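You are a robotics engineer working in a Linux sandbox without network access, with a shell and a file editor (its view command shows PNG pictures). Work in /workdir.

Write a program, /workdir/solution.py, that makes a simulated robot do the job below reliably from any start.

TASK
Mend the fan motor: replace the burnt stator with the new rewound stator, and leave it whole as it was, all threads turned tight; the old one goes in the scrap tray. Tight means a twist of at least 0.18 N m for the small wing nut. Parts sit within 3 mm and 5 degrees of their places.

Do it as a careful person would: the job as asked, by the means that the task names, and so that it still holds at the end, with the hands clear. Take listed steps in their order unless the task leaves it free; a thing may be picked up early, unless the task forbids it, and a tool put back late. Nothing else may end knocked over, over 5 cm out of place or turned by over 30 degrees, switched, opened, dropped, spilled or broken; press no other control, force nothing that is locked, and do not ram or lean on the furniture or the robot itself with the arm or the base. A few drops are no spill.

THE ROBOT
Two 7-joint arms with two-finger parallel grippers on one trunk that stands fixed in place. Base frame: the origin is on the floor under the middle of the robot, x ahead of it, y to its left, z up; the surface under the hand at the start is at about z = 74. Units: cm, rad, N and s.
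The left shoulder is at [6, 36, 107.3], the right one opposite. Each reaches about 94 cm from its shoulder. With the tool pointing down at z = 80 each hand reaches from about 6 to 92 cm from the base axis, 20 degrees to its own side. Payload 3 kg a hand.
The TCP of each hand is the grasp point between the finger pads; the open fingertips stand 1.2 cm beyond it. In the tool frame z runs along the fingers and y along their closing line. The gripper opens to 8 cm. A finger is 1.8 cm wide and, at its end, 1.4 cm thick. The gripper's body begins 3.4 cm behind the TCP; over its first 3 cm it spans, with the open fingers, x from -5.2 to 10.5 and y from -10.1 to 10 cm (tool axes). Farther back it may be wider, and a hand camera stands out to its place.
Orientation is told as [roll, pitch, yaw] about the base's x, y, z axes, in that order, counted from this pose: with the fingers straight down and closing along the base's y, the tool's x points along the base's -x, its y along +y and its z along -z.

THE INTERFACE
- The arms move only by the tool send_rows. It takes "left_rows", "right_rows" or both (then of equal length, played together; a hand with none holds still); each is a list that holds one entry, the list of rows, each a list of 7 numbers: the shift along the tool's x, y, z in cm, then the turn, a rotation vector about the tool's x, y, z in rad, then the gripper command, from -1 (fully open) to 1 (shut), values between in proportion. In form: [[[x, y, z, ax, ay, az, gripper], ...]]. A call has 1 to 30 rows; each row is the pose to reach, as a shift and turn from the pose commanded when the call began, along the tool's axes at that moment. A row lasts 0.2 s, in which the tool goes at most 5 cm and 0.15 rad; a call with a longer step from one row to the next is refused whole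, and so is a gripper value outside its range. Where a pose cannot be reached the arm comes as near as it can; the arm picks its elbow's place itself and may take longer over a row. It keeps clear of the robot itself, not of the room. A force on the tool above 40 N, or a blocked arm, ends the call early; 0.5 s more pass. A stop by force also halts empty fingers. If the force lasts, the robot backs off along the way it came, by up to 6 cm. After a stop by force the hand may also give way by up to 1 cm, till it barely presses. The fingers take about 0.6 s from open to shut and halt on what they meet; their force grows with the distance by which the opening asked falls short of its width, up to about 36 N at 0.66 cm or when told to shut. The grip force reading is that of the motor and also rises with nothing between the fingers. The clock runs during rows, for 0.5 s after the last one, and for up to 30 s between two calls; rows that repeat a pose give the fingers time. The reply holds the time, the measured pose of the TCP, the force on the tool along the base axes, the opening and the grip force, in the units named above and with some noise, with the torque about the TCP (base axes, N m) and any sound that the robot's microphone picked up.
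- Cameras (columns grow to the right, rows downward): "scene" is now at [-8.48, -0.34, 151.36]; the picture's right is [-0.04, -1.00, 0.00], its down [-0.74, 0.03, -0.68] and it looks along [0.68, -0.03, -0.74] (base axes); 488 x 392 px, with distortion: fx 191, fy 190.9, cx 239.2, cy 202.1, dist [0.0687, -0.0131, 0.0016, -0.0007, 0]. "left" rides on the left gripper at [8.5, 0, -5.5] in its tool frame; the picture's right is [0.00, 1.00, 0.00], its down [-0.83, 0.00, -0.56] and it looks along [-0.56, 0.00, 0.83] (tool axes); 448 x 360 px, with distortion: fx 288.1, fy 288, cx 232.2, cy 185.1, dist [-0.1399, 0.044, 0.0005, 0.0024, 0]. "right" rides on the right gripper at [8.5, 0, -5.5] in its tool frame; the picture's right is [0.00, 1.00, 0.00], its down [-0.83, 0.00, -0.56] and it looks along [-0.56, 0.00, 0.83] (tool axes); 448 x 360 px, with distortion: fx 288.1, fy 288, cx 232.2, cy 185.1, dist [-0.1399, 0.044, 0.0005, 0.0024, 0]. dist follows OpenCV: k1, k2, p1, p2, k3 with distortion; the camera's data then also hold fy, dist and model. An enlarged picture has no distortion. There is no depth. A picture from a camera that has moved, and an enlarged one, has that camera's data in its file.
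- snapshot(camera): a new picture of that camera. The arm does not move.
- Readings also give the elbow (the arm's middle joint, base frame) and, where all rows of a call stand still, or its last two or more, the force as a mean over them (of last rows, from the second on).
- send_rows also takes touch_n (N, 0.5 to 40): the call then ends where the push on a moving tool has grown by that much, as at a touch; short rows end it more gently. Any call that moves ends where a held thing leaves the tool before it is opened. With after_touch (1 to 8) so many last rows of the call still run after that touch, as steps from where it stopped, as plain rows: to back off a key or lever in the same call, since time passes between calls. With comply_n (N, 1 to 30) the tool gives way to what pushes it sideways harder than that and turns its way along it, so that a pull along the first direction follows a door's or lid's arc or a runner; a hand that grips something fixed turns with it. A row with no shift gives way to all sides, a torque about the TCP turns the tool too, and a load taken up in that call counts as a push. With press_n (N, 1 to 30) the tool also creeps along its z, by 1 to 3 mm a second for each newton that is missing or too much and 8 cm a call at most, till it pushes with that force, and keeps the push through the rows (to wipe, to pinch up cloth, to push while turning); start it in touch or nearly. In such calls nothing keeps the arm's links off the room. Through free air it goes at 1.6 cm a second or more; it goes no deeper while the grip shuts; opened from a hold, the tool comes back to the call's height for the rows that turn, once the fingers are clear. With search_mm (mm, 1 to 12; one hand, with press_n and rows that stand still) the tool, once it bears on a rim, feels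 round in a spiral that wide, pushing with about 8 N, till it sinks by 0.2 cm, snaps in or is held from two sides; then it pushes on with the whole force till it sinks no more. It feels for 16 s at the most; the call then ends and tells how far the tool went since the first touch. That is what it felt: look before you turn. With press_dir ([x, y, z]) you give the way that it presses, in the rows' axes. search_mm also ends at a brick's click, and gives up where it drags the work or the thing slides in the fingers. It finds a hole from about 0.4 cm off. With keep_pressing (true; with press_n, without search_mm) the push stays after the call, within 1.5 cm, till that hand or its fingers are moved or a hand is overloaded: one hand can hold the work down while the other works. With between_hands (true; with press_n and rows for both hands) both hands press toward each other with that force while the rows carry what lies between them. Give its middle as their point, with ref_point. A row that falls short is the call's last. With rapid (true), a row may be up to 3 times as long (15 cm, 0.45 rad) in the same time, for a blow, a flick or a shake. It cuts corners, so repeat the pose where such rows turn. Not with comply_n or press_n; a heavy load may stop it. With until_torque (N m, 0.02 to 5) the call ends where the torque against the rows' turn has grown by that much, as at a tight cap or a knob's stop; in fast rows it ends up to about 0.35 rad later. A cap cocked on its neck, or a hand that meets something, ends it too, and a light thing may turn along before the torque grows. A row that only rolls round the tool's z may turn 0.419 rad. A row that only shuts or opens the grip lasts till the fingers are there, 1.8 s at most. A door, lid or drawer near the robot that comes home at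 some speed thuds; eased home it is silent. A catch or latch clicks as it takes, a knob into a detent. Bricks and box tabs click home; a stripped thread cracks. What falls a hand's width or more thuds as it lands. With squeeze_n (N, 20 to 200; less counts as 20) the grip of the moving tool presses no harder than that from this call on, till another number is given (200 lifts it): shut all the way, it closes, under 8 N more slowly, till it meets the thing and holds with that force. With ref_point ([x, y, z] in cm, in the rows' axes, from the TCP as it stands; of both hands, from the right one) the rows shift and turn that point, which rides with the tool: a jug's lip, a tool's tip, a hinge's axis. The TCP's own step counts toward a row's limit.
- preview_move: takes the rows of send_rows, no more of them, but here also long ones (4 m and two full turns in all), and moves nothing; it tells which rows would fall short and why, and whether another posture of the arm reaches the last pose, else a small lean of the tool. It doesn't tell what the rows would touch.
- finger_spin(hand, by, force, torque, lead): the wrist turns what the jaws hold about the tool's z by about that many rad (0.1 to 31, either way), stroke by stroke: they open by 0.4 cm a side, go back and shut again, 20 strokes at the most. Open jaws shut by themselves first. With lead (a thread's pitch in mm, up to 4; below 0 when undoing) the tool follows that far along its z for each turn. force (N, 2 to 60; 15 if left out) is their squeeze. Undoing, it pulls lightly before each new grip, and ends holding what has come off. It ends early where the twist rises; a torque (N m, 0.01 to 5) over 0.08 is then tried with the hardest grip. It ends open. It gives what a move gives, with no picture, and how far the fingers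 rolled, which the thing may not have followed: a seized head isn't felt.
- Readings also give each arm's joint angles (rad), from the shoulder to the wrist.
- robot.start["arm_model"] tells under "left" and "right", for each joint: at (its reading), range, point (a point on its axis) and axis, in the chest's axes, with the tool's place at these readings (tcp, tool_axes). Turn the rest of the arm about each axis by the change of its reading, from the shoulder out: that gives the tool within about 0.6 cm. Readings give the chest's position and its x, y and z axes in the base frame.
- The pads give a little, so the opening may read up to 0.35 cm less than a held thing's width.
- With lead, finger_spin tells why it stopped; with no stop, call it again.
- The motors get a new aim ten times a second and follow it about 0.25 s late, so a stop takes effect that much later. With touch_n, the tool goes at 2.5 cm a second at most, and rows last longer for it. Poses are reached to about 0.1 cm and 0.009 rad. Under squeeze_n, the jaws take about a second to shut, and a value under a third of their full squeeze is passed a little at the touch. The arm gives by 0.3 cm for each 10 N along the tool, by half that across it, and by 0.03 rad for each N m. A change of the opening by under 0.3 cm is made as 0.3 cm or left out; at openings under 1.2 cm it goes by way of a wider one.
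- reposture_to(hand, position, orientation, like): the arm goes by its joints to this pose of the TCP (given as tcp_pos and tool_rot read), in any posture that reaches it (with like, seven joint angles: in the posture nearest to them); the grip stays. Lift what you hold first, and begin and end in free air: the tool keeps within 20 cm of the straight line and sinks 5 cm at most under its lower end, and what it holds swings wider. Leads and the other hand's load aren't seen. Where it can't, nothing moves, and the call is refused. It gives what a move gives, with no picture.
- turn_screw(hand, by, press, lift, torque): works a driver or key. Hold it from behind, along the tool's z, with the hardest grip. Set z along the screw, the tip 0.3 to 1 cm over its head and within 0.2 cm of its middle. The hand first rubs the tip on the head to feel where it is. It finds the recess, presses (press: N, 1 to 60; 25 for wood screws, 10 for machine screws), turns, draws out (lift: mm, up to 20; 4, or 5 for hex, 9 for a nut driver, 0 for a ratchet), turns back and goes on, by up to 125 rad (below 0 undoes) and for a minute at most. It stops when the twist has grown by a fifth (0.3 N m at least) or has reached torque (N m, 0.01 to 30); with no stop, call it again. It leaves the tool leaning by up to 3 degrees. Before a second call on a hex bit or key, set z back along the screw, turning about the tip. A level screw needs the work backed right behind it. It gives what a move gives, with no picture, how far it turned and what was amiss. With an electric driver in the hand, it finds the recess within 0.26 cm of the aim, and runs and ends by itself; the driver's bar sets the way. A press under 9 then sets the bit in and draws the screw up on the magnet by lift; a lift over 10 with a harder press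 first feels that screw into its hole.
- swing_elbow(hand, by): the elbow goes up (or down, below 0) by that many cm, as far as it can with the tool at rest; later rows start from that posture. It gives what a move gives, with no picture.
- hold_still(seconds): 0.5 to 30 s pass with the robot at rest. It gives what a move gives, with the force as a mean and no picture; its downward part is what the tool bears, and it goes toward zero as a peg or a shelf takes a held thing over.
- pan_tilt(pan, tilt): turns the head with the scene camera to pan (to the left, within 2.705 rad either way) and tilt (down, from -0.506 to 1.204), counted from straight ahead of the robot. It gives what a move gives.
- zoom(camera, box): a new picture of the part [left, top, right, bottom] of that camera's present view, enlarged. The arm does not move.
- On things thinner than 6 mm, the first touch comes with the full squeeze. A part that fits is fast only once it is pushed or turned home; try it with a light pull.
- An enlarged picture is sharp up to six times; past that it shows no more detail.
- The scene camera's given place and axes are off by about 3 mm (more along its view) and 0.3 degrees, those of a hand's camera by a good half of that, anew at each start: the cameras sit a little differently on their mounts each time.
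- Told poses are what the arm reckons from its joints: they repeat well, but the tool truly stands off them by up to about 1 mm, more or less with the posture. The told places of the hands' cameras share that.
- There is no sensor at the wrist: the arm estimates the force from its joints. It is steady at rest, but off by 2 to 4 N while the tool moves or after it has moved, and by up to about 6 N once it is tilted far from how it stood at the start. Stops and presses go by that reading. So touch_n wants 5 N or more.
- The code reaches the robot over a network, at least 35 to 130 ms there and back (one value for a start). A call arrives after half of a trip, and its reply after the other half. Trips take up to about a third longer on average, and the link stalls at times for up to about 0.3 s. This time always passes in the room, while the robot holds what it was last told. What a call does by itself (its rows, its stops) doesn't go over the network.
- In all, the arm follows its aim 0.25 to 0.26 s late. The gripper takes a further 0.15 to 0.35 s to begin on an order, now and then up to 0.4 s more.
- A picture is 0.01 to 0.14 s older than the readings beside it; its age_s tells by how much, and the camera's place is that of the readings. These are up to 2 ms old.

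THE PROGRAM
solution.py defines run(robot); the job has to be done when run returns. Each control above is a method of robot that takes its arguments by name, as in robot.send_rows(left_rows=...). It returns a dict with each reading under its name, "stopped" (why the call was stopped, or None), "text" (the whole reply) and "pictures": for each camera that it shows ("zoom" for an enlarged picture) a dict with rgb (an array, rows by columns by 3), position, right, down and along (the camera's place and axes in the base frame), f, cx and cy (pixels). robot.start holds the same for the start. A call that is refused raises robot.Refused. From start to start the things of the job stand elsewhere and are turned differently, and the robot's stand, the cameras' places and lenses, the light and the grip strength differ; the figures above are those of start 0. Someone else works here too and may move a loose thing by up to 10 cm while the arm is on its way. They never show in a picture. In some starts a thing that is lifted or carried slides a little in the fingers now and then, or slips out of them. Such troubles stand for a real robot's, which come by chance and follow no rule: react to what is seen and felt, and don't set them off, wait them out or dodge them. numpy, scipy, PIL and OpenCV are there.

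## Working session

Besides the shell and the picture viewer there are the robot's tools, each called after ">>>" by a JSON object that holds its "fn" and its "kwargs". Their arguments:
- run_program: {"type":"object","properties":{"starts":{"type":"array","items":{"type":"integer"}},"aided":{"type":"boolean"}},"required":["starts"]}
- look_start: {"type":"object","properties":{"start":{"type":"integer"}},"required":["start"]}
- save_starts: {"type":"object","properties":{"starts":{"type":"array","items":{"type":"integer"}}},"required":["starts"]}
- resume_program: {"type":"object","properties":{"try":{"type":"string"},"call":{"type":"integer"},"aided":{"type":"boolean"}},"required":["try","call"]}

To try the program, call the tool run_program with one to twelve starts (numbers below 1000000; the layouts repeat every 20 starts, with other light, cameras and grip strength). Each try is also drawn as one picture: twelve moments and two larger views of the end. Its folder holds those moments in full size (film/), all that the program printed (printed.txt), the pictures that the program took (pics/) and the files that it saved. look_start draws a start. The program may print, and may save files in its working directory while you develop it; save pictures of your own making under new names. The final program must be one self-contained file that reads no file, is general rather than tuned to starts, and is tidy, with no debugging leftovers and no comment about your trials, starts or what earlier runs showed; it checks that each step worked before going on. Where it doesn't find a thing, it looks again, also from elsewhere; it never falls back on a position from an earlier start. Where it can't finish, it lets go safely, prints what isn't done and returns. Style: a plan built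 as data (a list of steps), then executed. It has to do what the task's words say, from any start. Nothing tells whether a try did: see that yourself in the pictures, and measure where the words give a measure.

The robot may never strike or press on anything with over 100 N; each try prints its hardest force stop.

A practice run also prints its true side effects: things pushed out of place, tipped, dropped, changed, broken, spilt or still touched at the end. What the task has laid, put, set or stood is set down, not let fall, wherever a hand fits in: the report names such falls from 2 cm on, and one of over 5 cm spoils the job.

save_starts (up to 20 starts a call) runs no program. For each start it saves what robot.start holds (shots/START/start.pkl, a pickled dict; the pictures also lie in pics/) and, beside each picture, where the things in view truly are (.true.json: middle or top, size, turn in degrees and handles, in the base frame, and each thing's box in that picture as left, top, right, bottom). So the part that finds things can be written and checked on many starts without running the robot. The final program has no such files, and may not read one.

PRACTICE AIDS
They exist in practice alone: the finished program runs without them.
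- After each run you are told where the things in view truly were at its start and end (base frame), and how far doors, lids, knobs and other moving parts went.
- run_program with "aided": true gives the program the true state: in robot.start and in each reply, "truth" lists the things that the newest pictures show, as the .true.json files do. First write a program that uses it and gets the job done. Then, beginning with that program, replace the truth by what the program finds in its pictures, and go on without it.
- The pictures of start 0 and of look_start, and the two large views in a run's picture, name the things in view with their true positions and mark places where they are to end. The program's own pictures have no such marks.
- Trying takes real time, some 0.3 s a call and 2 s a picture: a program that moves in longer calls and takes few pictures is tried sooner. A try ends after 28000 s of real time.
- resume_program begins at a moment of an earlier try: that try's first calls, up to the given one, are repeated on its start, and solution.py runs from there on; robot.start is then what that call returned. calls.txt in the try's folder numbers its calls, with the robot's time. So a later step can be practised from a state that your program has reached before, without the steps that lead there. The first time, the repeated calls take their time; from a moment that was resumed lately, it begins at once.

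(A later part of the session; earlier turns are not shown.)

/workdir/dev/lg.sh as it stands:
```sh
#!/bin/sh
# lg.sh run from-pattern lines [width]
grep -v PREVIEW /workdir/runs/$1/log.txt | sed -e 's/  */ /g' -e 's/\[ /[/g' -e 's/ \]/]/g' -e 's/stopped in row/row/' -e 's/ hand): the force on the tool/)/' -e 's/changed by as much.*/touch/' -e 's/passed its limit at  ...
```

```bash
cd /workdir && dev/lg.sh 050_start60 'done: 3' 400 150 | grep -v "spot stator NONE 0.[0-3]" | grep -v HOME | head -120
```

```text
done: 3 survey bench t=47.3 calls=46
 table 73.94400963922106 {'leaflet': (67, -11, 4), 'tray': (53, -37, 0), 'rewound stator': (66, 24, -11), 'block': (66, 24, 0), 'lump 0': (79, -57, 0)
 choose rewound stator left yaw -30 -> [-7.62 19.59 73.94] yaw -30 0.5s
 #33 52.6 l stator ok 0.85 p=[66.05 24.27 75.84] yaw -11 tilt 0.3 d=[-0.01 -0.09 -0.11] w=4.0 ERR [0.05 -0. 0.01] yaw 0.0 tt 0
 #34 55.2 l stator ok 0.82 p=[66.03 24.3 75.84] yaw -11 tilt 0.3 d=[-0.02 0.03 0.01] w=4.0 ERR [0.02 0.03 0.02] yaw 0.0 tt 0
 #35 63.6 l stator ok 0.73 p=[66.01 24.28 79.14] yaw -11 tilt 0.4 d=[0.01 -0.04 -0.05] w=1.5 ERR [0.02 0.01 -0.01] yaw 0.0 tt 0
 72.2 l touch_n=6 p=[41.96 21.36 84.25] yaw=-128.7 F=[-0.4 -0.2 -9.2] w=1.5 row 10 (left) touch
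 INJECTED topple [([1.6, 36.2, 3.4], 117), ([0.1, -0.0, 8.9], 0)] dir [0.63 0.78 0.]
 #37 94.4 l spot stator ok 0.56 p=[46.78 26.93 80.02] yaw -11 tilt 118.4 d=[-2.43 -2.07 6.08] w=7.96 ERR [-0.09 -0.19 -0.06] yaw 0.0 tt 117
 #39 94.4 l stator NONE 0.00 p=[48.42 -4.99 78.84] yaw 0 tilt 0.0 d=[0. 0. 0.] w=7.96 ERR [-0.08 0.01 1.87] yaw 0.0 tt 0 BAD
 #46 124.6 s spot stator ok 0.66 p=[47.17 27.79 79.91] yaw -43 tilt 116.3 d=[-5.63 -4.01 5.97] 3.1s ERR [0.29 0.81 0.02] yaw 0.0 tt 117 BAD
 #54 124.6 s stator ok 0.62 p=[48.91 -4.35 76.71] yaw 0 tilt 1.4 d=[0.5 0.64 -2.13] 0.4s ERR [0.55 0.63 -0.26] yaw 0.0 tt 0 BAD
 #55 124.6 s spot stator NONE 0.54 p=[49.78 29.89 77.04] yaw -100 tilt 43.5 d=[4.71 4.64 -1.9] 3.5s ERR [-3.7 -3.33 3.98] yaw 0.0 tt 117 BAD
 #58 124.6 s spot stator ok 0.62 p=[47.4 28.1 79.48] yaw -60 tilt 115.9 d=[-10.6 -2.5 5.53] 3.4s ERR [1.07 0.67 -0.38] yaw 0.0 tt 117 BAD
 FOUND rewound stator rel=[-1.24 32.78 5.97] r=32.8 tilt 116 mounted False
 upright rewound stator left p=[51.96 34.28 75.92] yaw -126 lean -30 open 2.7 0.1s
 #60 178.6 l stator NONE 0.53 p=[46.7 26.97 79.54] yaw -44 tilt 116.8 d=[-0.48 -0.82 -0.37] w=3.96 ERR [-0.12 -0.09 -0.4] yaw 0.0 tt 117
 #63 178.6 l spot stator NONE 0.49 p=[46.74 27.03 79.78] yaw -40 tilt 115.3 d=[6.74 8.83 5.83] w=3.96 ERR [-0.04 0.03 -0.02] yaw 0.0 tt 117
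 #70 178.6 l stator NONE 0.00 p=[48.42 -4.99 78.84] yaw 0 tilt 0.0 d=[0. 0. 0.] w=3.96 ERR [-0.08 0.01 1.87] yaw 0.0 tt 0 BAD
 #77 276.8 l spot stator ok 0.61 p=[46.79 26.94 80.13] yaw -41 tilt 118.0 d=[-1.61 -2.46 6.19] w=7.96 ERR [-0.09 -0.15 0.08] yaw 0.0 tt 117
 #78 276.8 l spot stator NONE 0.41 p=[66.67 19.75 74.8] yaw 159 tilt 34.6 d=[5.47 -1.65 0.86] w=7.96 ERR [14.39 -9.04 2.32] yaw 0.0 tt 117 BAD
 #80 276.8 l stator NONE 0.00 p=[48.42 -4.99 78.84] yaw 0 tilt 0.0 d=[0. 0. 0.] w=7.96 ERR [-0.08 0.01 1.87] yaw 0.0 tt 0 BAD
 #81 276.8 l spot stator ok 0.61 p=[46.79 26.95 80.15] yaw -25 tilt 117.6 d=[-0.38 -0.84 6.04] w=7.96 ERR [-0.06 -0.13 0.14] yaw 0.0 tt 117
 #83 276.8 l spot stator NONE 0.42 p=[62.41 30.64 79.88] yaw 32 tilt 36.2 d=[4.41 0.04 5.94] w=7.96 ERR [10.96 -3.7 7.3] yaw 0.0 tt 117 BAD
 #85 276.8 l spot stator NONE 0.43 p=[66.52 23.89 75.48] yaw -111 tilt 26.6 d=[3.72 -1.91 -1.06] w=7.96 ERR [13.92 -7.03 3.41] yaw 0.0 tt 117 BAD
 FOUND rewound stator rel=[-1.62 31.94 6.2] r=32.0 tilt 118 mounted False
 upright rewound stator left p=[51.63 33.29 75.98] yaw -127 lean -30 open 2.7 0.1s
 #88 324.5 l stator ok 0.58 p=[46.56 26.86 79.36] yaw -25 tilt 117.0 d=[-0.23 -0.09 -0.78] w=3.96 ERR [-0.25 -0.22 -0.59] yaw 0.0 tt 117 BAD
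 upright rewound stator left p=[51.47 33.2 75.29] yaw -128 lean -30 open 2.7 0.1s
 334.8 l touch_n=6 p=[51.44 33.26 75.52] yaw=-127.9 F=[4.1 -1.3 0.2] w=2.68 row 11 (left) touch
 ODD rewound stator tilt 117 lean -30 askew 87 line [0.99 0.11 0.] w=1.46
 #89 338.1 l stator NONE 0.12 p=[46.55 26.91 82.32] yaw -25 tilt 117.1 d=[0.02 0.05 -0.09] w=1.46 ERR [0.17 0.1 0.66] yaw 0.0 tt 94 BAD
 #90 338.1 l stator NONE 0.12 p=[46.67 27.32 83.52] yaw -29 tilt 124.0 d=[0.13 0.45 1.12] w=1.46 ERR [0.13 0.17 1.25] yaw 0.0 tt 94 BAD
 #91 338.1 l stator NONE 0.15 p=[46.59 26.85 82.74] yaw -26 tilt 119.9 d=[0.05 -0.01 0.34] w=1.46 ERR [0.09 -0.04 0.8] yaw 0.0 tt 93 BAD
 upright rewound stator left p=[40.8 17.4 82.95] yaw 90 lean 60 open 3.0 0.0s
 360.4 l touch_n=6 p=[40.87 17.34 84.22] yaw=90.4 F=[3. 1.9 -11.8] w=1.46 row 6 (left) touch
 361.6 l touch_n=9 p=[40.82 17.29 84.21] yaw=90.0 F=[2.5 0.9 -10.1] w=1.46 row 3 (left) touch
 362.8 l touch_n=12 p=[40.86 17.37 84.21] yaw=90.0 F=[1.1 0.7 -10.5] w=1.46 row 3 (left) touch
 #93 366.7 l spot stator ok 0.83 p=[40.95 13.69 73.45] yaw -79 tilt 0.3 d=[0.15 0.69 -0.49] w=7.96 ERR [0.04 -0.14 -0.57] yaw 0.0 tt 0 BAD
 FOUND rewound stator rel=[-7.46 18.68 -0.49] r=20.1 tilt 0 mounted False
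 choose rewound stator left yaw -30 -> [-7.62 19.59 73.94] yaw -30 0.8s
 #94 372.7 l stator ok 0.84 p=[40.96 13.82 74.13] yaw -19 tilt 0.1 d=[0.01 0.12 0.67] w=7.96 ERR [0.05 0.01 0.1] yaw 0.0 tt 0
 RIGHTED [([-7.5, 18.8, 6.0], 0), ([0.1, -0.0, 8.9], 0)]
done: 4 topple rewound stator t=372.7 calls=170
 choose rewound stator left yaw -30 -> [-7.62 19.59 73.94] yaw -30 0.8s
 #95 381.5 l stator ok 0.79 p=[40.94 13.71 74.04] yaw -19 tilt 0.3 d=[-0.02 -0.11 -0.09] w=3.96 ERR [0.03 -0.07 0.01] yaw 0.0 tt 0
 #96 384.1 l stator ok 0.75 p=[40.96 13.74 74.02] yaw -19 tilt 0.3 d=[0.02 0.04 -0.02] w=3.96 ERR [0.05 -0.03 -0.] yaw 0.0 tt 0
 #97 392.4 l stator ok 0.67 p=[40.89 13.8 76.93] yaw -19 tilt 0.2 d=[-0.01 0. -0.03] w=1.5 ERR [-0. -0.08 0.01] yaw 0.0 tt 0
 choose rewound stator left yaw -30 -> [-7.62 19.59 73.94] yaw -30 0.1s
 #98 394.2 l stator ok 0.69 p=[40.88 14.64 75.43] yaw -19 tilt 0.2 d=[0.01 -0.02 0.] w=1.5 ERR [0.08 0.02 -0.02] yaw 0.0 tt 0
 397.5 l touch_n=6 p=[40.78 14.58 84.29] yaw=-29.9 F=[2.6 -1.8 -10.5] w=1.5 row 7 (left) touch
 #99 400.0 l stator ok 0.79 p=[40.71 14.48 74.03] yaw -19 tilt 0.3 d=[-0.07 -0.05 0.03] w=4.0 ERR [0. 0. 0.] yaw 0.0 tt 0
 choose rewound stator left yaw -30 -> [-7.62 19.59 73.94] yaw -30 0.8s
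 #100 402.0 l stator ok 0.79 p=[40.72 14.46 74.01] yaw -19 tilt 0.3 d=[0.01 -0.02 -0.01] w=4.0 ERR [0. -0.01 -0.01] yaw 0.0 tt 0
 #101 404.6 l stator ok 0.76 p=[40.74 14.48 74.] yaw -19 tilt 0.3 d=[0.02 0.02 -0.02] w=4.0 ERR [0.03 0.01 -0.03] yaw 0.0 tt 0
 #102 413.2 l stator ok 0.70 p=[40.7 14.53 77.35] yaw -19 tilt 0.2 d=[0. 0.04 0.] w=1.5 ERR [-0.01 -0.05 -0.03] yaw 0.0 tt 0
 420.7 l touch_n=6 p=[45.07 27.46 84.2] yaw=55.6 F=[1.8 0.4 -9.2] w=1.48 row 10 (left) touch
 INJECTED topple [([4.8, 42.1, 3.4], 117), ([0.1, -0.0, 8.9], 0)] dir [0.56 0.83 0.]
 #104 436.9 l spot stator NONE 0.54 p=[51.26 32.23 80.01] yaw -20 tilt 117.5 d=[-0.74 -2.37 6.06] w=7.96 ERR [0.05 -0.08 0.03] yaw 0.0 tt 117
 #106 436.9 l stator NONE 0.00 p=[48.42 -4.99 78.84] yaw 0 tilt 0.0 d=[0. 0. 0.] w=7.96 ERR [-0.08 0.01 1.87] yaw 0.0 tt 0 BAD
 #108 436.9 l spot stator NONE 0.51 p=[51.28 32.25 79.9] yaw -1 tilt 116.8 d=[-6.72 1.65 5.95] w=7.96 ERR [0.07 -0.02 -0.01] yaw 0.0 tt 117
 #111 436.9 l spot stator NONE 0.40 p=[67.3 28.66 76.37] yaw -36 tilt 29.4 d=[4.5 -1.94 -0.17] w=7.96 ERR [11.3 -9.1 4.19] yaw 0.0 tt 117 BAD
 #113 436.9 l spot stator NONE 0.40 p=[66.38 24.4 75.52] yaw -118 tilt 26.2 d=[3.58 -1.4 -1.02] w=7.96 ERR [11.01 -11.3 3.5] yaw 0.0 tt 117 BAD
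 #115 475.4 s spot stator ok 0.58 p=[51.44 33.02 80.08] yaw -17 tilt 116.4 d=[1.05 -1.98 6.13] 3.6s ERR [0.35 0.72 0.2] yaw 0.0 tt 117 BAD
 #116 475.4 s spot stator ok 0.58 p=[51.7 33.15 79.85] yaw -21 tilt 116.7 d=[-5.49 -4.65 5.91] 3.2s ERR [0.43 0.9 -0.06] yaw 0.0 tt 117 BAD
 #123 475.4 s stator ok 0.62 p=[50.88 -4.39 77.41] yaw -0 tilt 10.3 d=[2.47 0.6 -1.43] 0.4s ERR [1.34 0.61 0.34] yaw 0.0 tt 0 BAD
 #129 475.4 s spot stator NONE 0.42 p=[50.57 35.02 79.35] yaw -68 tilt 112.6 d=[-12.23 -0.38 5.4] 3.1s ERR [2.58 -0.65 -0.18] yaw 0.0 tt 117 BAD
 FOUND rewound stator rel=[2.47 0.6 3.47] r=2.5 tilt 10 mounted False
 choose rewound stator right yaw 30 -> [-10.42 -16.81 73.94] yaw 30 0.5s
 #131 532.9 r stator ok 0.72 p=[46.21 -4.86 77.47] yaw 0 tilt 11.2 d=[-4.67 -0.47 0.06] w=8.0 ERR [-1.15 0.05 0.39] yaw 0.0 tt 0 BAD
 RIGHTED [([4.8, 42.1, 3.4], 117), ([0.1, -0.0, 8.9], 0)]
done: 5 topple rewound stator t=532.9 calls=253
 choose rewound stator right yaw 50 -> [-10.42 -16.81 73.94] yaw 50 0.4s
 #132 542.3 r stator ok 0.63 p=[48.49 -4.98 77.05] yaw -0 tilt 0.1 d=[2.27 -0.11 -0.42] w=4.0 ERR [-0.03 0.03 0.08] yaw 0.0 tt 0
 choose rewound stator right yaw 40 -> [-10.42 -16.81 73.94] yaw 40 0.5s
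 #133 544.3 r stator ok 0.68 p=[48.47 -4.93 77.04] yaw -0 tilt 0.1 d=[-0.02 0.04 -0.02] w=4.0 ERR [-0.04 0.06 0.06] yaw 0.0 tt 0
 #134 546.9 r stator ok 0.74 p=[48.62 -4.77 76.96] yaw -0 tilt 1.0 d=[0.15 0.16 -0.08] w=4.0 ERR [0.05 0.15 -0.02] yaw 0.0 tt 0
 #135 555.3 r stator ok 0.63 p=[49.33 -4.72 80.25] yaw 0 tilt 2.7 d=[0.77 0.07 -0.16] w=1.48 ERR [0.65 0.31 -0.2] yaw 0.0 tt 0 BAD
 #136 555.3 r stator ok 0.60 p=[48.39 -4.84 80.45] yaw 0 tilt 0.4 d=[-0.16 -0.05 0.04] w=1.48 ERR [-0.2 0.01 -0.12] yaw 0.0 tt 0
 #137 555.3 r stator ok 0.57 p=[50.76 -3.64 79.92] yaw 0 tilt 6.7 d=[2.21 1.15 -0.49] w=1.48 ERR [1.52 1. -0.69] yaw 0.0 tt 0 BAD
 choose rewound stator right yaw 40 -> [-10.42 -16.81 73.94] yaw 40 0.1s
 #138 565.6 r stator NONE 0.35 p=[38.07 -21.56 75.43] yaw 1 tilt 1.2 d=[0.03 0.19 -0.01] w=1.48 ERR [0.62 0.33 -0.24] yaw 0.0 tt 3 BAD
 #139 565.6 r stator NONE 0.45 p=[37.58 -22.22 75.63] yaw 26 tilt 1.0 d=[-0.46 -0.48 0.18] w=1.48 ERR [0.23 -0.13 -0.05] yaw 0.0 tt 2
 #140 565.6 r stator NONE 0.41 p=[38.93 -18.46 74.75] yaw 36 tilt 11.3 d=[0.89 3.29 -0.7] w=1.48 ERR [1.79 2.42 -1.04] yaw 0.0 tt 2 BAD
 572.1 r touch_n=6 p=[37.56 -22.04 85.42] yaw=39.5 F=[-0.4 1.3 -23.8] w=1.48 row 2 (right) touch
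 573.3 r touch_n=9 p=[37.64 -22.04 85.44] yaw=39.5 F=[0. 2.2 -23.4] w=1.48 row 3 (right) touch
 574.7 r touch_n=12 p=[37.63 -22. 85.43] yaw=39.5 F=[-0.7 1.7 -23.9] w=1.48 row 4 (right) touch
 #141 577.3 r stator NONE 0.38 p=[37.39 -22.08 74.91] yaw 14 tilt 1.0 d=[-0.65 -0.29 -0.07] w=3.98 ERR [-0.06 -0.09 0.13] yaw 0.0 tt 0
 #143 577.3 r spot stator ok 0.55 p=[36.01 -23.6 80.11] yaw -35 tilt 118.9 d=[-1.99 -2.2 6.16] w=3.98 ERR [1.85 2.18 -3.34] yaw 0.0 tt 0 BAD
 #145 577.3 r spot stator NONE 0.47 p=[42.01 -17.03 75.14] yaw -104 tilt 29.5 d=[-5.59 3.17 1.2] w=3.98 ERR [2.57 2.75 -0.39] yaw 0.0 tt 0 BAD
 #146 577.3 r spot stator NONE 0.41 p=[38.73 -13.6 78.83] yaw 35 tilt 46.8 d=[3.53 -1.4 4.89] w=3.98 ERR [0.56 4.09 2.21] yaw 0.0 tt 0 BAD
 #147 577.3 r stator NONE 0.31 p=[40.7 -12.76 83.8] yaw -40 tilt 5.4 d=[-7.71 -7.77 4.95] w=3.98 ERR [3.72 9.32 8.99] yaw 0.0 tt 0 BAD
 #148 577.3 r spot stator NONE 0.48 p=[36.33 -24.37 81.5] yaw -58 tilt 120.2 d=[-1.71 -2.58 6.52] w=3.98 ERR [2.38 1.14 -2.07] yaw 0.0 tt 0 BAD
 #149 577.3 r spot stator ok 0.56 p=[35.72 -23.25 80.08] yaw -58 tilt 118.7 d=[-7.88 -5.85 6.14] w=3.98 ERR [2.36 1.68 -3.35] yaw 0.0 tt 0 BAD
 #151 577.3 r spot stator NONE 0.43 p=[40.47 -16.77 74.74] yaw 1 tilt 25.6 d=[1.67 -4.17 0.79] w=3.98 ERR [1.82 2.88 -0.61] yaw 0.0 tt 0 BAD
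 #162 577.3 r spot stator NONE 0.42 p=[44.23 -27.84 75.11] yaw 58 tilt 33.2 d=[-8.97 -0.84 1.17] w=3.98 ERR [9.93 -5.73 -0.61] yaw 0.0 tt 0 BAD
 #164 659.4 r spot stator NONE 0.50 p=[37.65 -24.59 72.41] yaw -157 tilt 14.2 d=[0.05 -2.79 -1.53] w=7.98 ERR [0.11 -1.26 -2.54] yaw 0.0 tt 0 BAD
 #167 659.4 r stator NONE 0.21 p=[50.83 -6.59 81.81] yaw 8 tilt 38.7 d=[2.41 -1.6 2.97] w=7.98 ERR [10.15 13.5 5.75] yaw 0.0 tt 0 BAD
 #168 659.4 r spot stator NONE 0.47 p=[39.02 -23. 74.81] yaw -136 tilt 9.2 d=[0.98 -1.21 -0.18] w=7.98 ERR [0.74 -0.57 -0.04] yaw 0.0 tt 0 BAD
 #169 659.4 r spot stator NONE 0.50 p=[37.55 -24.48 74.63] yaw -99 tilt 12.6 d=[-6.05 -7.08 0.69] w=7.98 ERR [0.01 -1.3 -0.29] yaw 0.0 tt 0 BAD
 #170 659.4 r spot stator NONE 0.48 p=[38.79 -22.94 72.12] yaw -130 tilt 8.3 d=[-4.81 4.06 -1.82] w=7.98 ERR [0.69 -0.44 -2.71] yaw 0.0 tt 0 BAD
 #172 659.4 r spot stator NONE 0.47 p=[45.16 -11.25 86.11] yaw 1 tilt 125.5 d=[1.56 1.35 6.96] w=7.98 ERR [9.23 15.15 2.09] yaw 0.0 tt 0 BAD
 #174 659.4 r spot stator NONE 0.40 p=[45.62 -30.79 78.5] yaw 83 tilt 103.8 d=[2.02 1.01 4.55] w=7.98 ERR [2.44 -8.58 -3.53] yaw 0.0 tt 0 BAD
 #175 659.4 r spot stator NONE 0.41 p=[46.71 -30.41 78.62] yaw 75 tilt 104.6 d=[-1.69 -3.41 4.68] w=7.98 ERR [3.54 -8.48 -3.48] yaw 0.0 tt 0 BAD
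 #176 659.4 r spot stator ok 0.63 p=[44.39 -11.57 86.01] yaw -51 tilt 116.1 d=[-4.01 1.03 6.87] w=7.98 ERR [9.56 14.86 2.81] yaw 0.0 tt 0 BAD
 #177 659.4 r spot stator NONE 0.42 p=[43.64 -11.76 78.63] yaw 113 tilt 106.3 d=[4.84 -3.96 4.69] w=7.98 ERR [1.04 7.79 -3.63] yaw 0.0 tt 0 BAD
 #179 659.4 r spot stator ok 0.70 p=[43.71 -11.97 87.3] yaw -17 tilt 113.6 d=[0.11 -4.17 4.95] w=7.98 ERR [9.22 14.36 4.33] yaw 0.0 tt 0 BAD
 FOUND rewound stator rel=[-4.71 -6.98 13.35] r=8.4 tilt 114 mounted False
 upright rewound stator right p=[45.72 -9.01 89.99] yaw -34 lean 0 open 6.5 0.2s
 #183 727.6 r stator NONE 0.22 p=[42.56 -13.9 89.54] yaw -17 tilt 113.6 d=[-1.15 -1.93 2.24] w=3.98 ERR [8.1 12.41 6.57] yaw 0.0 tt 0 BAD
 #187 727.6 r spot stator NONE 0.51 p=[36.73 -21.02 79.27] yaw -171 tilt 110.8 d=[-1.67 3.18 5.33] w=3.98 ERR [0.4 -4.47 -3.43] yaw 0.0 tt 0 BAD
 #191 727.6 r spot stator NONE 0.48 p=[36.85 -20.79 79.44] yaw -167 tilt 112.8 d=[-0.35 12.21 5.49] w=3.98 ERR [-0.45 -4.28 -3.45] yaw 0.0 tt 0 BAD
 #192 727.6 r stator NONE 0.23 p=[44.95 -5.99 80.03] yaw -5 tilt 42.5 d=[-3.46 -1. 1.19] w=3.98 ERR [11.36 15.37 3.72] yaw 0.0 tt 0 BAD
 #193 727.6 r spot stator NONE 0.49 p=[41.28 -11.31 87.17] yaw 0 tilt 112.5 d=[-2.43 0.66 5.63] w=3.98 ERR [2.89 15.92 4.31] yaw 0.0 tt 0 BAD
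 #194 727.6 r spot stator NONE 0.45 p=[40.21 -13.11 84.82] yaw -12 tilt 113.5 d=[-3.39 -0.51 5.67] w=3.98 ERR [2.82 14.15 1.86] yaw 0.0 tt 0 BAD
 #195 727.6 r spot stator NONE 0.42 p=[41.44 -4.4 88.1] yaw -96 tilt 115.5 d=[-2.16 3.4 5.75] w=3.98 ERR [9.21 17.84 4.95] yaw 0.0 tt 0 BAD
 #196 727.6 r spot stator NONE 0.53 p=[43.13 -4.71 85.16] yaw -73 tilt 124.1 d=[-5.27 7.89 6.02] w=3.98 ERR [10.48 17.02 1.26] yaw 0.0 tt 0 BAD
 #199 727.6 r spot stator NONE 0.44 p=[41.65 -4.46 87.86] yaw -94 tilt 115.5 d=[-6.75 3.34 5.51] w=3.98 ERR [9.42 17.72 4.71] yaw 0.0 tt 0 BAD
 #201 727.6 r spot stator NONE 0.41 p=[46.96 -14.98 78.57] yaw 105 tilt 104.7 d=[-1.44 2.42 4.62] w=3.98 ERR [3.83 6.44 -3.55] yaw 0.0 tt 0 BAD
 #202 727.6 r spot stator NONE 0.42 p=[40.64 -3.61 88.33] yaw -100 tilt 116.8 d=[-2.96 -0.61 5.98] w=3.98 ERR [8.35 18.05 5.06] yaw 0.0 tt 0 BAD
```

```bash
cd /workdir && cat dev/lk.py; python dev/lk.py 050_start60 37 60 63 77 88 89 104 115; dev/lg.sh 050_start61 'done: 3' 600 150 | grep -v "spot stator NONE 0.[0-4]" | grep -v "HOME\|choose\|NONE 0.00" | head -90
```

```text
"""lk.py run idx... : draw recorded looks with their fits"""
import sys
exec(open('/workdir/dev/data.py').read())
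def getview(l):
    pic=dict(l['pic'],rgb=cv2.imdecode(l['pic']['rgb'],1))
    v=View(pic,[(Pose(p,R),s) for p,R,s in l['screens']]); v.pose.p=l['eye']; return v
if __name__=='__main__':
    ims=[]; run=None
    for a in sys.argv[1:]:
        if 'start' in a: run=a; L=load(run); continue
        l=L[int(a)]; v=getview(l)
        ims.append(overlay(v,OUTLINES.get(l.get('kind')),Pose(l['p'],l['R']) if 'kind' in l else None,f"{run[4:]} {a} {l.get('kind','')} {l.get('score',0):.2f}",sc=float(os.environ.get('SC',1)),gain=1.0,col=(0,255,0) if l.get('ok') else (0,0,255)))
    sheet(ims,int(os.environ.get('COLS',3)),'/tmp/lk.png')
done: 3 survey bench t=53.6 calls=48
 table 73.94368223638918 {'leaflet': (70, 3, -10), 'tray': (54, -22, 0), 'rewound stator': (41, 32, -29), 'lump 0': (56, 42, 0), 'lump 1': (80, 58, 0)
 #35 56.9 l stator ok 0.80 p=[40.83 31.39 74.06] yaw -29 tilt 0.5 d=[0.19 -0.15 -0.07] w=3.99 ERR [-0.01 -0.08 0.08] yaw 0.0 tt 0
 #36 59.5 l stator ok 0.79 p=[40.84 31.41 74.02] yaw -29 tilt 0.5 d=[0.02 0.02 -0.04] w=3.99 ERR [0.01 -0.06 0.04] yaw 0.0 tt 0
 #37 65.7 l stator ok 0.72 p=[40.76 31.4 77.32] yaw -29 tilt 0.2 d=[-0.03 0.01 -0.03] w=1.48 ERR [0.04 -0.09 -0.03] yaw 0.0 tt 0
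 71.2 l touch_n=6 p=[43.06 36.74 84.22] yaw=-55.5 F=[-0.4 -0.2 -10.7] w=1.48 row 10 (left) touch
 INJECTED topple [([-12.6, 37.2, 3.4], 117), ([0.1, 0.0, 8.9], 0)] dir [-0.57 0.82 0.]
 #39 91.1 l spot stator ok 0.61 p=[38.95 42.9 80.1] yaw 32 tilt 119.2 d=[1.34 -2.1 6.15] w=8.02 ERR [0.09 -0.21 -0.03] yaw 0.0 tt 117
 #53 144.2 s spot stator NONE 0.53 p=[38.7 42.85 79.89] yaw 32 tilt 117.3 d=[-1.3 -4.55 5.95] 3.8s ERR [-0.2 -0.18 -0.06] yaw 0.0 tt 117
 #54 144.2 s spot stator NONE 0.50 p=[38.75 42.91 79.81] yaw 32 tilt 117.3 d=[-6.05 -9.29 5.86] 3.9s ERR [-0.16 -0.13 -0.15] yaw 0.0 tt 117
 FOUND rewound stator rel=[-9.45 32.9 6.15] r=34.2 tilt 119 mounted False
 upright rewound stator left p=[34.24 49.19 75.71] yaw -53 lean -30 open 2.7 0.1s
 #71 211.8 l stator ok 0.65 p=[38.94 42.92 79.85] yaw 32 tilt 116.7 d=[-0.01 0.02 -0.25] w=3.99 ERR [0.01 -0.1 -0.06] yaw 0.0 tt 117
 upright rewound stator left p=[34.12 49.35 75.8] yaw -53 lean -30 open 2.7 0.1s
 ODD rewound stator tilt 117 lean -30 askew 87 line [1. 0.04 0.] w=1.44
 #72 226.7 l stator NONE 0.09 p=[38.7 42.91 83.69] yaw 31 tilt 121.9 d=[-0.22 -0.01 0.8] w=1.44 ERR [-0.18 0.05 1.57] yaw 0.0 tt 93 BAD
 #73 226.7 l stator NONE 0.19 p=[39.09 42.29 83.06] yaw 31 tilt 118.6 d=[0.17 -0.63 0.17] w=1.44 ERR [0.12 -0.32 1.18] yaw 0.0 tt 92 BAD
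 #74 226.7 l stator NONE 0.12 p=[38.87 42.51 83.16] yaw 33 tilt 119.2 d=[-0.05 -0.42 0.27] w=1.44 ERR [-0.05 -0.11 1.23] yaw 0.0 tt 92 BAD
 upright rewound stator left p=[38. 28.6 82.88] yaw 90 lean 60 open 2.9 0.0s
 246.2 l touch_n=6 p=[37.98 28.5 84.52] yaw=90.1 F=[-4.4 -2.2 -7.9] w=1.48 row 4 (left) touch
 247.2 l touch_n=9 p=[37.98 28.51 84.49] yaw=90.3 F=[-2.5 -2.6 -6.9] w=1.48 row 2 (left) touch
 248.4 l touch_n=12 p=[37.97 28.55 84.48] yaw=90.1 F=[-3.6 -3.8 -7.7] w=1.48 row 3 (left) touch
 #76 252.1 l spot stator ok 0.78 p=[37.97 26.55 73.79] yaw 94 tilt 0.1 d=[-0.03 0.35 -0.15] w=7.98 ERR [-0.11 -0.05 -0.23] yaw 0.0 tt 0
 FOUND rewound stator rel=[-10.42 16.55 -0.15] r=19.6 tilt 0 mounted False
 #77 258.2 l stator ok 0.72 p=[37.93 26.64 74.13] yaw -26 tilt 0.2 d=[-0.04 0.09 0.34] w=7.98 ERR [-0.15 0.05 0.11] yaw 0.0 tt 0
 RIGHTED [([-10.3, 16.6, 6.0], 0), ([0.1, 0.0, 8.9], 0)]
done: 4 topple rewound stator t=258.2 calls=146
 #78 267.3 l stator ok 0.79 p=[38.14 26.6 74.05] yaw -26 tilt 0.5 d=[0.21 -0.04 -0.09] w=3.99 ERR [-0. 0.02 0.02] yaw 0.0 tt 0
 #79 269.8 l stator ok 0.78 p=[38.11 26.58 74.02] yaw -26 tilt 0.5 d=[-0.03 -0.01 -0.02] w=3.99 ERR [-0.03 0.02 -0.] yaw 0.0 tt 0
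 #80 277.3 l stator ok 0.71 p=[38.18 26.65 76.93] yaw -26 tilt 0.5 d=[-0. -0.02 -0.06] w=1.48 ERR [0.04 -0.02 -0.02] yaw 0.0 tt 0
 #81 279.0 l stator ok 0.71 p=[38.02 28.51 75.45] yaw -26 tilt 0.4 d=[0. -0. -0.01] w=1.48 ERR [-0.01 -0.06 -0.07] yaw 0.0 tt 0
 282.2 l touch_n=6 p=[37.99 28.61 84.27] yaw=-29.6 F=[0.6 -0.1 -9.6] w=1.48 row 6 (left) touch
 #82 284.7 l stator ok 0.79 p=[37.94 28.68 73.99] yaw -26 tilt 0.3 d=[-0.01 0.04 -0.04] w=3.99 ERR [0.02 0. 0.01] yaw 0.0 tt 0
 #83 286.2 l stator ok 0.79 p=[37.95 28.68 74.] yaw -26 tilt 0.3 d=[0.01 -0.01 0.01] w=3.99 ERR [0.02 -0. 0.03] yaw 0.0 tt 0
 #84 288.8 l stator ok 0.73 p=[37.96 28.68 74.] yaw -26 tilt 0.4 d=[0.01 0. -0.01] w=3.99 ERR [0.03 0. 0.02] yaw 0.0 tt 0
 #85 297.0 l stator ok 0.71 p=[37.97 28.69 77.11] yaw -26 tilt 0.4 d=[0.01 -0.01 0.02] w=1.48 ERR [-0.06 -0.07 -0.01] yaw 0.0 tt 0
 302.0 l touch_n=6 p=[40.65 39.4 84.3] yaw=-52.6 F=[1.3 -0.9 -9.3] w=1.48 row 10 (left) touch
 INJECTED topple [([-15.2, 39.6, 3.4], 117), ([0.1, 0.0, 8.9], 0)] dir [-0.61 0.79 0.]
 #87 321.6 l spot stator ok 0.59 p=[36.29 45.52 79.78] yaw 44 tilt 116.6 d=[1.89 -2.68 5.84] w=7.98 ERR [-0.17 0.01 -0.14] yaw 0.0 tt 117
 #101 375.3 s spot stator NONE 0.50 p=[36.28 45.26 79.93] yaw 32 tilt 118.9 d=[-0.93 -4.14 5.99] 3.5s ERR [0.02 -0.23 -0.19] yaw 0.0 tt 117
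 #102 375.3 s spot stator NONE 0.50 p=[36.41 45.61 79.49] yaw 14 tilt 117.1 d=[-5.19 -8.98 5.55] 3.9s ERR [-0.05 0.07 -0.47] yaw 0.0 tt 117 BAD
 #118 437.8 l spot stator ok 0.59 p=[36.39 45.37 79.94] yaw 15 tilt 119.0 d=[1.59 -2.03 5.99] w=7.98 ERR [-0.01 -0.23 -0.19] yaw 0.0 tt 117
 FOUND rewound stator rel=[-12. 35.37 5.99] r=37.4 tilt 119 mounted False
 upright rewound stator left p=[34.01 48.35 82.28] yaw 39 lean 0 open 6.5 0.0s
 #129 478.6 l stator NONE 0.49 p=[36.21 45.12 80.43] yaw 15 tilt 119.0 d=[-0.18 -0.25 0.49] w=3.99 ERR [-0.17 -0.47 0.29] yaw 0.0 tt 117 BAD
 #144 522.0 l spot stator ok 0.60 p=[36.36 45.4 79.94] yaw 44 tilt 118.7 d=[2.36 -2. 6.] w=7.98 ERR [-0.06 -0.21 -0.17] yaw 0.0 tt 117
 #150 522.0 l spot stator ok 0.58 p=[36.38 45.39 79.98] yaw 44 tilt 118.8 d=[-0.01 0.02 6.03] w=7.98 ERR [-0.04 -0.22 -0.14] yaw 0.0 tt 117
 #157 567.1 s spot stator NONE 0.52 p=[36.16 45.24 80.03] yaw 46 tilt 118.0 d=[-1.44 -4.96 6.09] 3.8s ERR [-0.21 -0.28 -0.01] yaw 0.0 tt 117
 #158 567.1 s spot stator NONE 0.52 p=[36.34 45.37 79.79] yaw 18 tilt 118.9 d=[-5.66 -10.03 5.85] 4.1s ERR [0.09 -0.12 -0.34] yaw 0.0 tt 117
 #165 567.1 s spot stator NONE 0.50 p=[36.26 45.48 79.71] yaw 28 tilt 116.9 d=[-0.13 0.11 5.77] 3.3s ERR [-0.22 -0.07 -0.24] yaw 0.0 tt 117
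 FOUND rewound stator rel=[-12.03 35.4 6.] r=37.4 tilt 119 mounted False
 upright rewound stator left p=[31.4 51.54 75.62] yaw -51 lean -30 open 2.7 0.1s
 #171 622.7 l stator ok 0.71 p=[36.39 45.43 79.8] yaw 44 tilt 116.0 d=[0.03 0.04 -0.14] w=3.99 ERR [-0.09 -0.06 -0.07] yaw 0.0 tt 117
 upright rewound stator left p=[31.34 51.75 75.85] yaw -51 lean -30 open 2.7 0.1s
 ODD rewound stator tilt 116 lean -30 askew 86 line [1. 0.05 0.] w=1.48
 #172 637.8 l stator NONE 0.12 p=[36.65 45.48 82.82] yaw 46 tilt 115.8 d=[0.31 -0.03 -0.02] w=1.48 ERR [-0.06 0.1 1.17] yaw 0.0 tt 91 BAD
 #173 637.8 l stator NONE 0.07 p=[36.72 45.35 83.01] yaw 45 tilt 117.4 d=[0.38 -0.16 0.17] w=1.48 ERR [0.08 -0.07 1.22] yaw 0.0 tt 91 BAD
 #174 637.8 l stator NONE 0.06 p=[36.6 45.51 83.14] yaw 44 tilt 118.0 d=[0.27 -0. 0.3] w=1.48 ERR [-0.03 0.05 1.3] yaw 0.0 tt 91 BAD
 upright rewound stator left p=[43.6 28.6 82.91] yaw 90 lean 60 open 3.0 0.0s
 657.6 l touch_n=6 p=[43.57 28.55 84.58] yaw=90.0 F=[-2.6 -3.3 -8.4] w=1.48 row 3 (left) touch
 658.7 l touch_n=9 p=[43.54 28.52 84.57] yaw=90.0 F=[-2.9 -1.3 -5.8] w=1.48 row 3 (left) touch
 659.8 l touch_n=12 p=[43.56 28.48 84.55] yaw=90.0 F=[-2.9 -2.2 -6.7] w=1.48 row 3 (left) touch
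 #176 663.9 l spot stator ok 0.84 p=[43.52 26.25 73.8] yaw 108 tilt 0.1 d=[-0.08 0.45 -0.14] w=8.02 ERR [-0.07 -0.05 -0.22] yaw 0.0 tt 0
 FOUND rewound stator rel=[-4.87 16.25 -0.14] r=17.0 tilt 0 mounted False
 #177 669.8 l stator ok 0.81 p=[43.46 26.31 74.16] yaw -12 tilt 0.1 d=[-0.06 0.06 0.36] w=8.02 ERR [-0.13 0.01 0.14] yaw 0.0 tt 0
 RIGHTED [([-4.8, 16.3, 6.0], 0), ([0.1, 0.0, 8.9], 0)]
done: 5 topple rewound stator t=669.8 calls=327
 #178 684.5 l stator ok 0.83 p=[43.62 26.25 74.04] yaw -12 tilt 0.5 d=[0.16 -0.06 -0.12] w=3.99 ERR [-0.02 -0.01 0.02] yaw 0.0 tt 0
 #179 687.1 l stator ok 0.80 p=[43.63 26.22 74.01] yaw -12 tilt 0.6 d=[0.01 -0.03 -0.03] w=3.99 ERR [-0.02 -0.04 -0.02] yaw 0.0 tt 0
 #180 693.0 l stator ok 0.73 p=[43.63 26.29 77.31] yaw -12 tilt 0.5 d=[-0.02 0.02 -0.03] w=1.48 ERR [-0.01 -0.08 -0.04] yaw 0.0 tt 0
 #181 694.8 l stator ok 0.72 p=[38.04 28.54 75.39] yaw -12 tilt 0.4 d=[0. -0.01 -0.01] w=1.48 ERR [-0.04 -0.02 -0.06] yaw 0.0 tt 0
 697.6 l touch_n=6 p=[37.95 28.65 84.23] yaw=-29.9 F=[1.8 -0.3 -9.2] w=1.48 row 6 (left) touch
 #182 700.1 l stator ok 0.81 p=[38.08 28.65 74.01] yaw -12 tilt 0.4 d=[0.01 0.02 0.02] w=3.99 ERR [0.05 -0.03 0.03] yaw 0.0 tt 0
 #183 701.5 l stator ok 0.81 p=[38.09 28.67 74.02] yaw -12 tilt 0.4 d=[0.02 0.02 0.01] w=3.99 ERR [0.06 -0.01 0.05] yaw 0.0 tt 0
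 #184 704.1 l stator ok 0.78 p=[38.08 28.65 73.97] yaw -12 tilt 0.4 d=[-0.02 -0.02 -0.06] w=3.99 ERR [0.05 -0.03 -0.01] yaw 0.0 tt 0
 #185 709.9 l stator ok 0.75 p=[38.05 28.68 77.07] yaw -12 tilt 0.4 d=[0.01 -0. 0.02] w=1.48 ERR [0.02 -0.09 -0.] yaw 0.0 tt 0
 716.2 l touch_n=6 p=[40.13 43.74 86.09] yaw=76.0 F=[1.3 -1.1 1.7] w=1.44 row 3 (left) touch
 717.4 l touch_n=9 p=[40.08 43.74 86.1] yaw=76.1 F=[2.3 -0.6 -0.7] w=1.44 row 3 (left) touch
 718.8 l touch_n=12 p=[40.09 43.75 86.1] yaw=76.0 F=[2.4 -0.9 1.6] w=1.44 row 4 (left) touch
 720.3 l [] p=[40.4 45.83 83.92] yaw=75.8 F=[1.1 -0.5 -0.3] w=0.0 row 6 (left hand): the held thing left the tool; the commanded pose is now the 
topple rewound stator: the left arm stopped: row 6 (left hand): the held thing left the tool; the commanded pose is now the measured o
 #186 725.6 l stator NONE 0.16 p=[37.95 30.17 76.04] yaw 11 tilt 1.1 d=[-0.1 1.49 -1.04] w=8.02 ERR [-1.75 -11.56 2.06] yaw 0.0 tt 0 BAD
 #188 726.9 l spot stator ok 0.82 p=[39.5 41.75 73.97] yaw 22 tilt 0.3 d=[-0.1 -0.85 0.02] w=8.02 ERR [-0.08 0.03 -0.01] yaw 0.0 tt 0
 FOUND rewound stator rel=[-8.9 31.75 0.02] r=33.0 tilt 0 mounted False
 #189 732.0 l stator ok 0.76 p=[39.47 41.78 74.15] yaw -38 tilt 0.2 d=[-0.03 0.03 0.18] w=8.02 ERR [-0.11 0.07 0.17] yaw 0.0 tt 0
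 RIGHTED [([-8.8, 31.7, 5.9], 0), ([0.1, 0.0, 8.9], 0)]
done: 6 topple rewound stator t=732.0 calls=379
 #190 740.6 l stator ok 0.81 p=[39.65 41.63 74.05] yaw -38 tilt 0.4 d=[0.18 -0.15 -0.1] w=3.99 ERR [0.02 -0.04 0.07] yaw 0.0 tt 0
 #191 743.2 l stator ok 0.78 p=[39.64 41.67 74.] yaw -38 tilt 0.4 d=[-0.01 0.04 -0.05] w=3.99 ERR [0.01 -0. 0.02] yaw 0.0 tt 0
 #192 751.3 l stator ok 0.74 p=[39.69 41.56 77.05] yaw -38 tilt 0.7 d=[0.01 -0.04 0.] w=1.48 ERR [0.04 -0.08 -0.] yaw 0.0 tt 0
```

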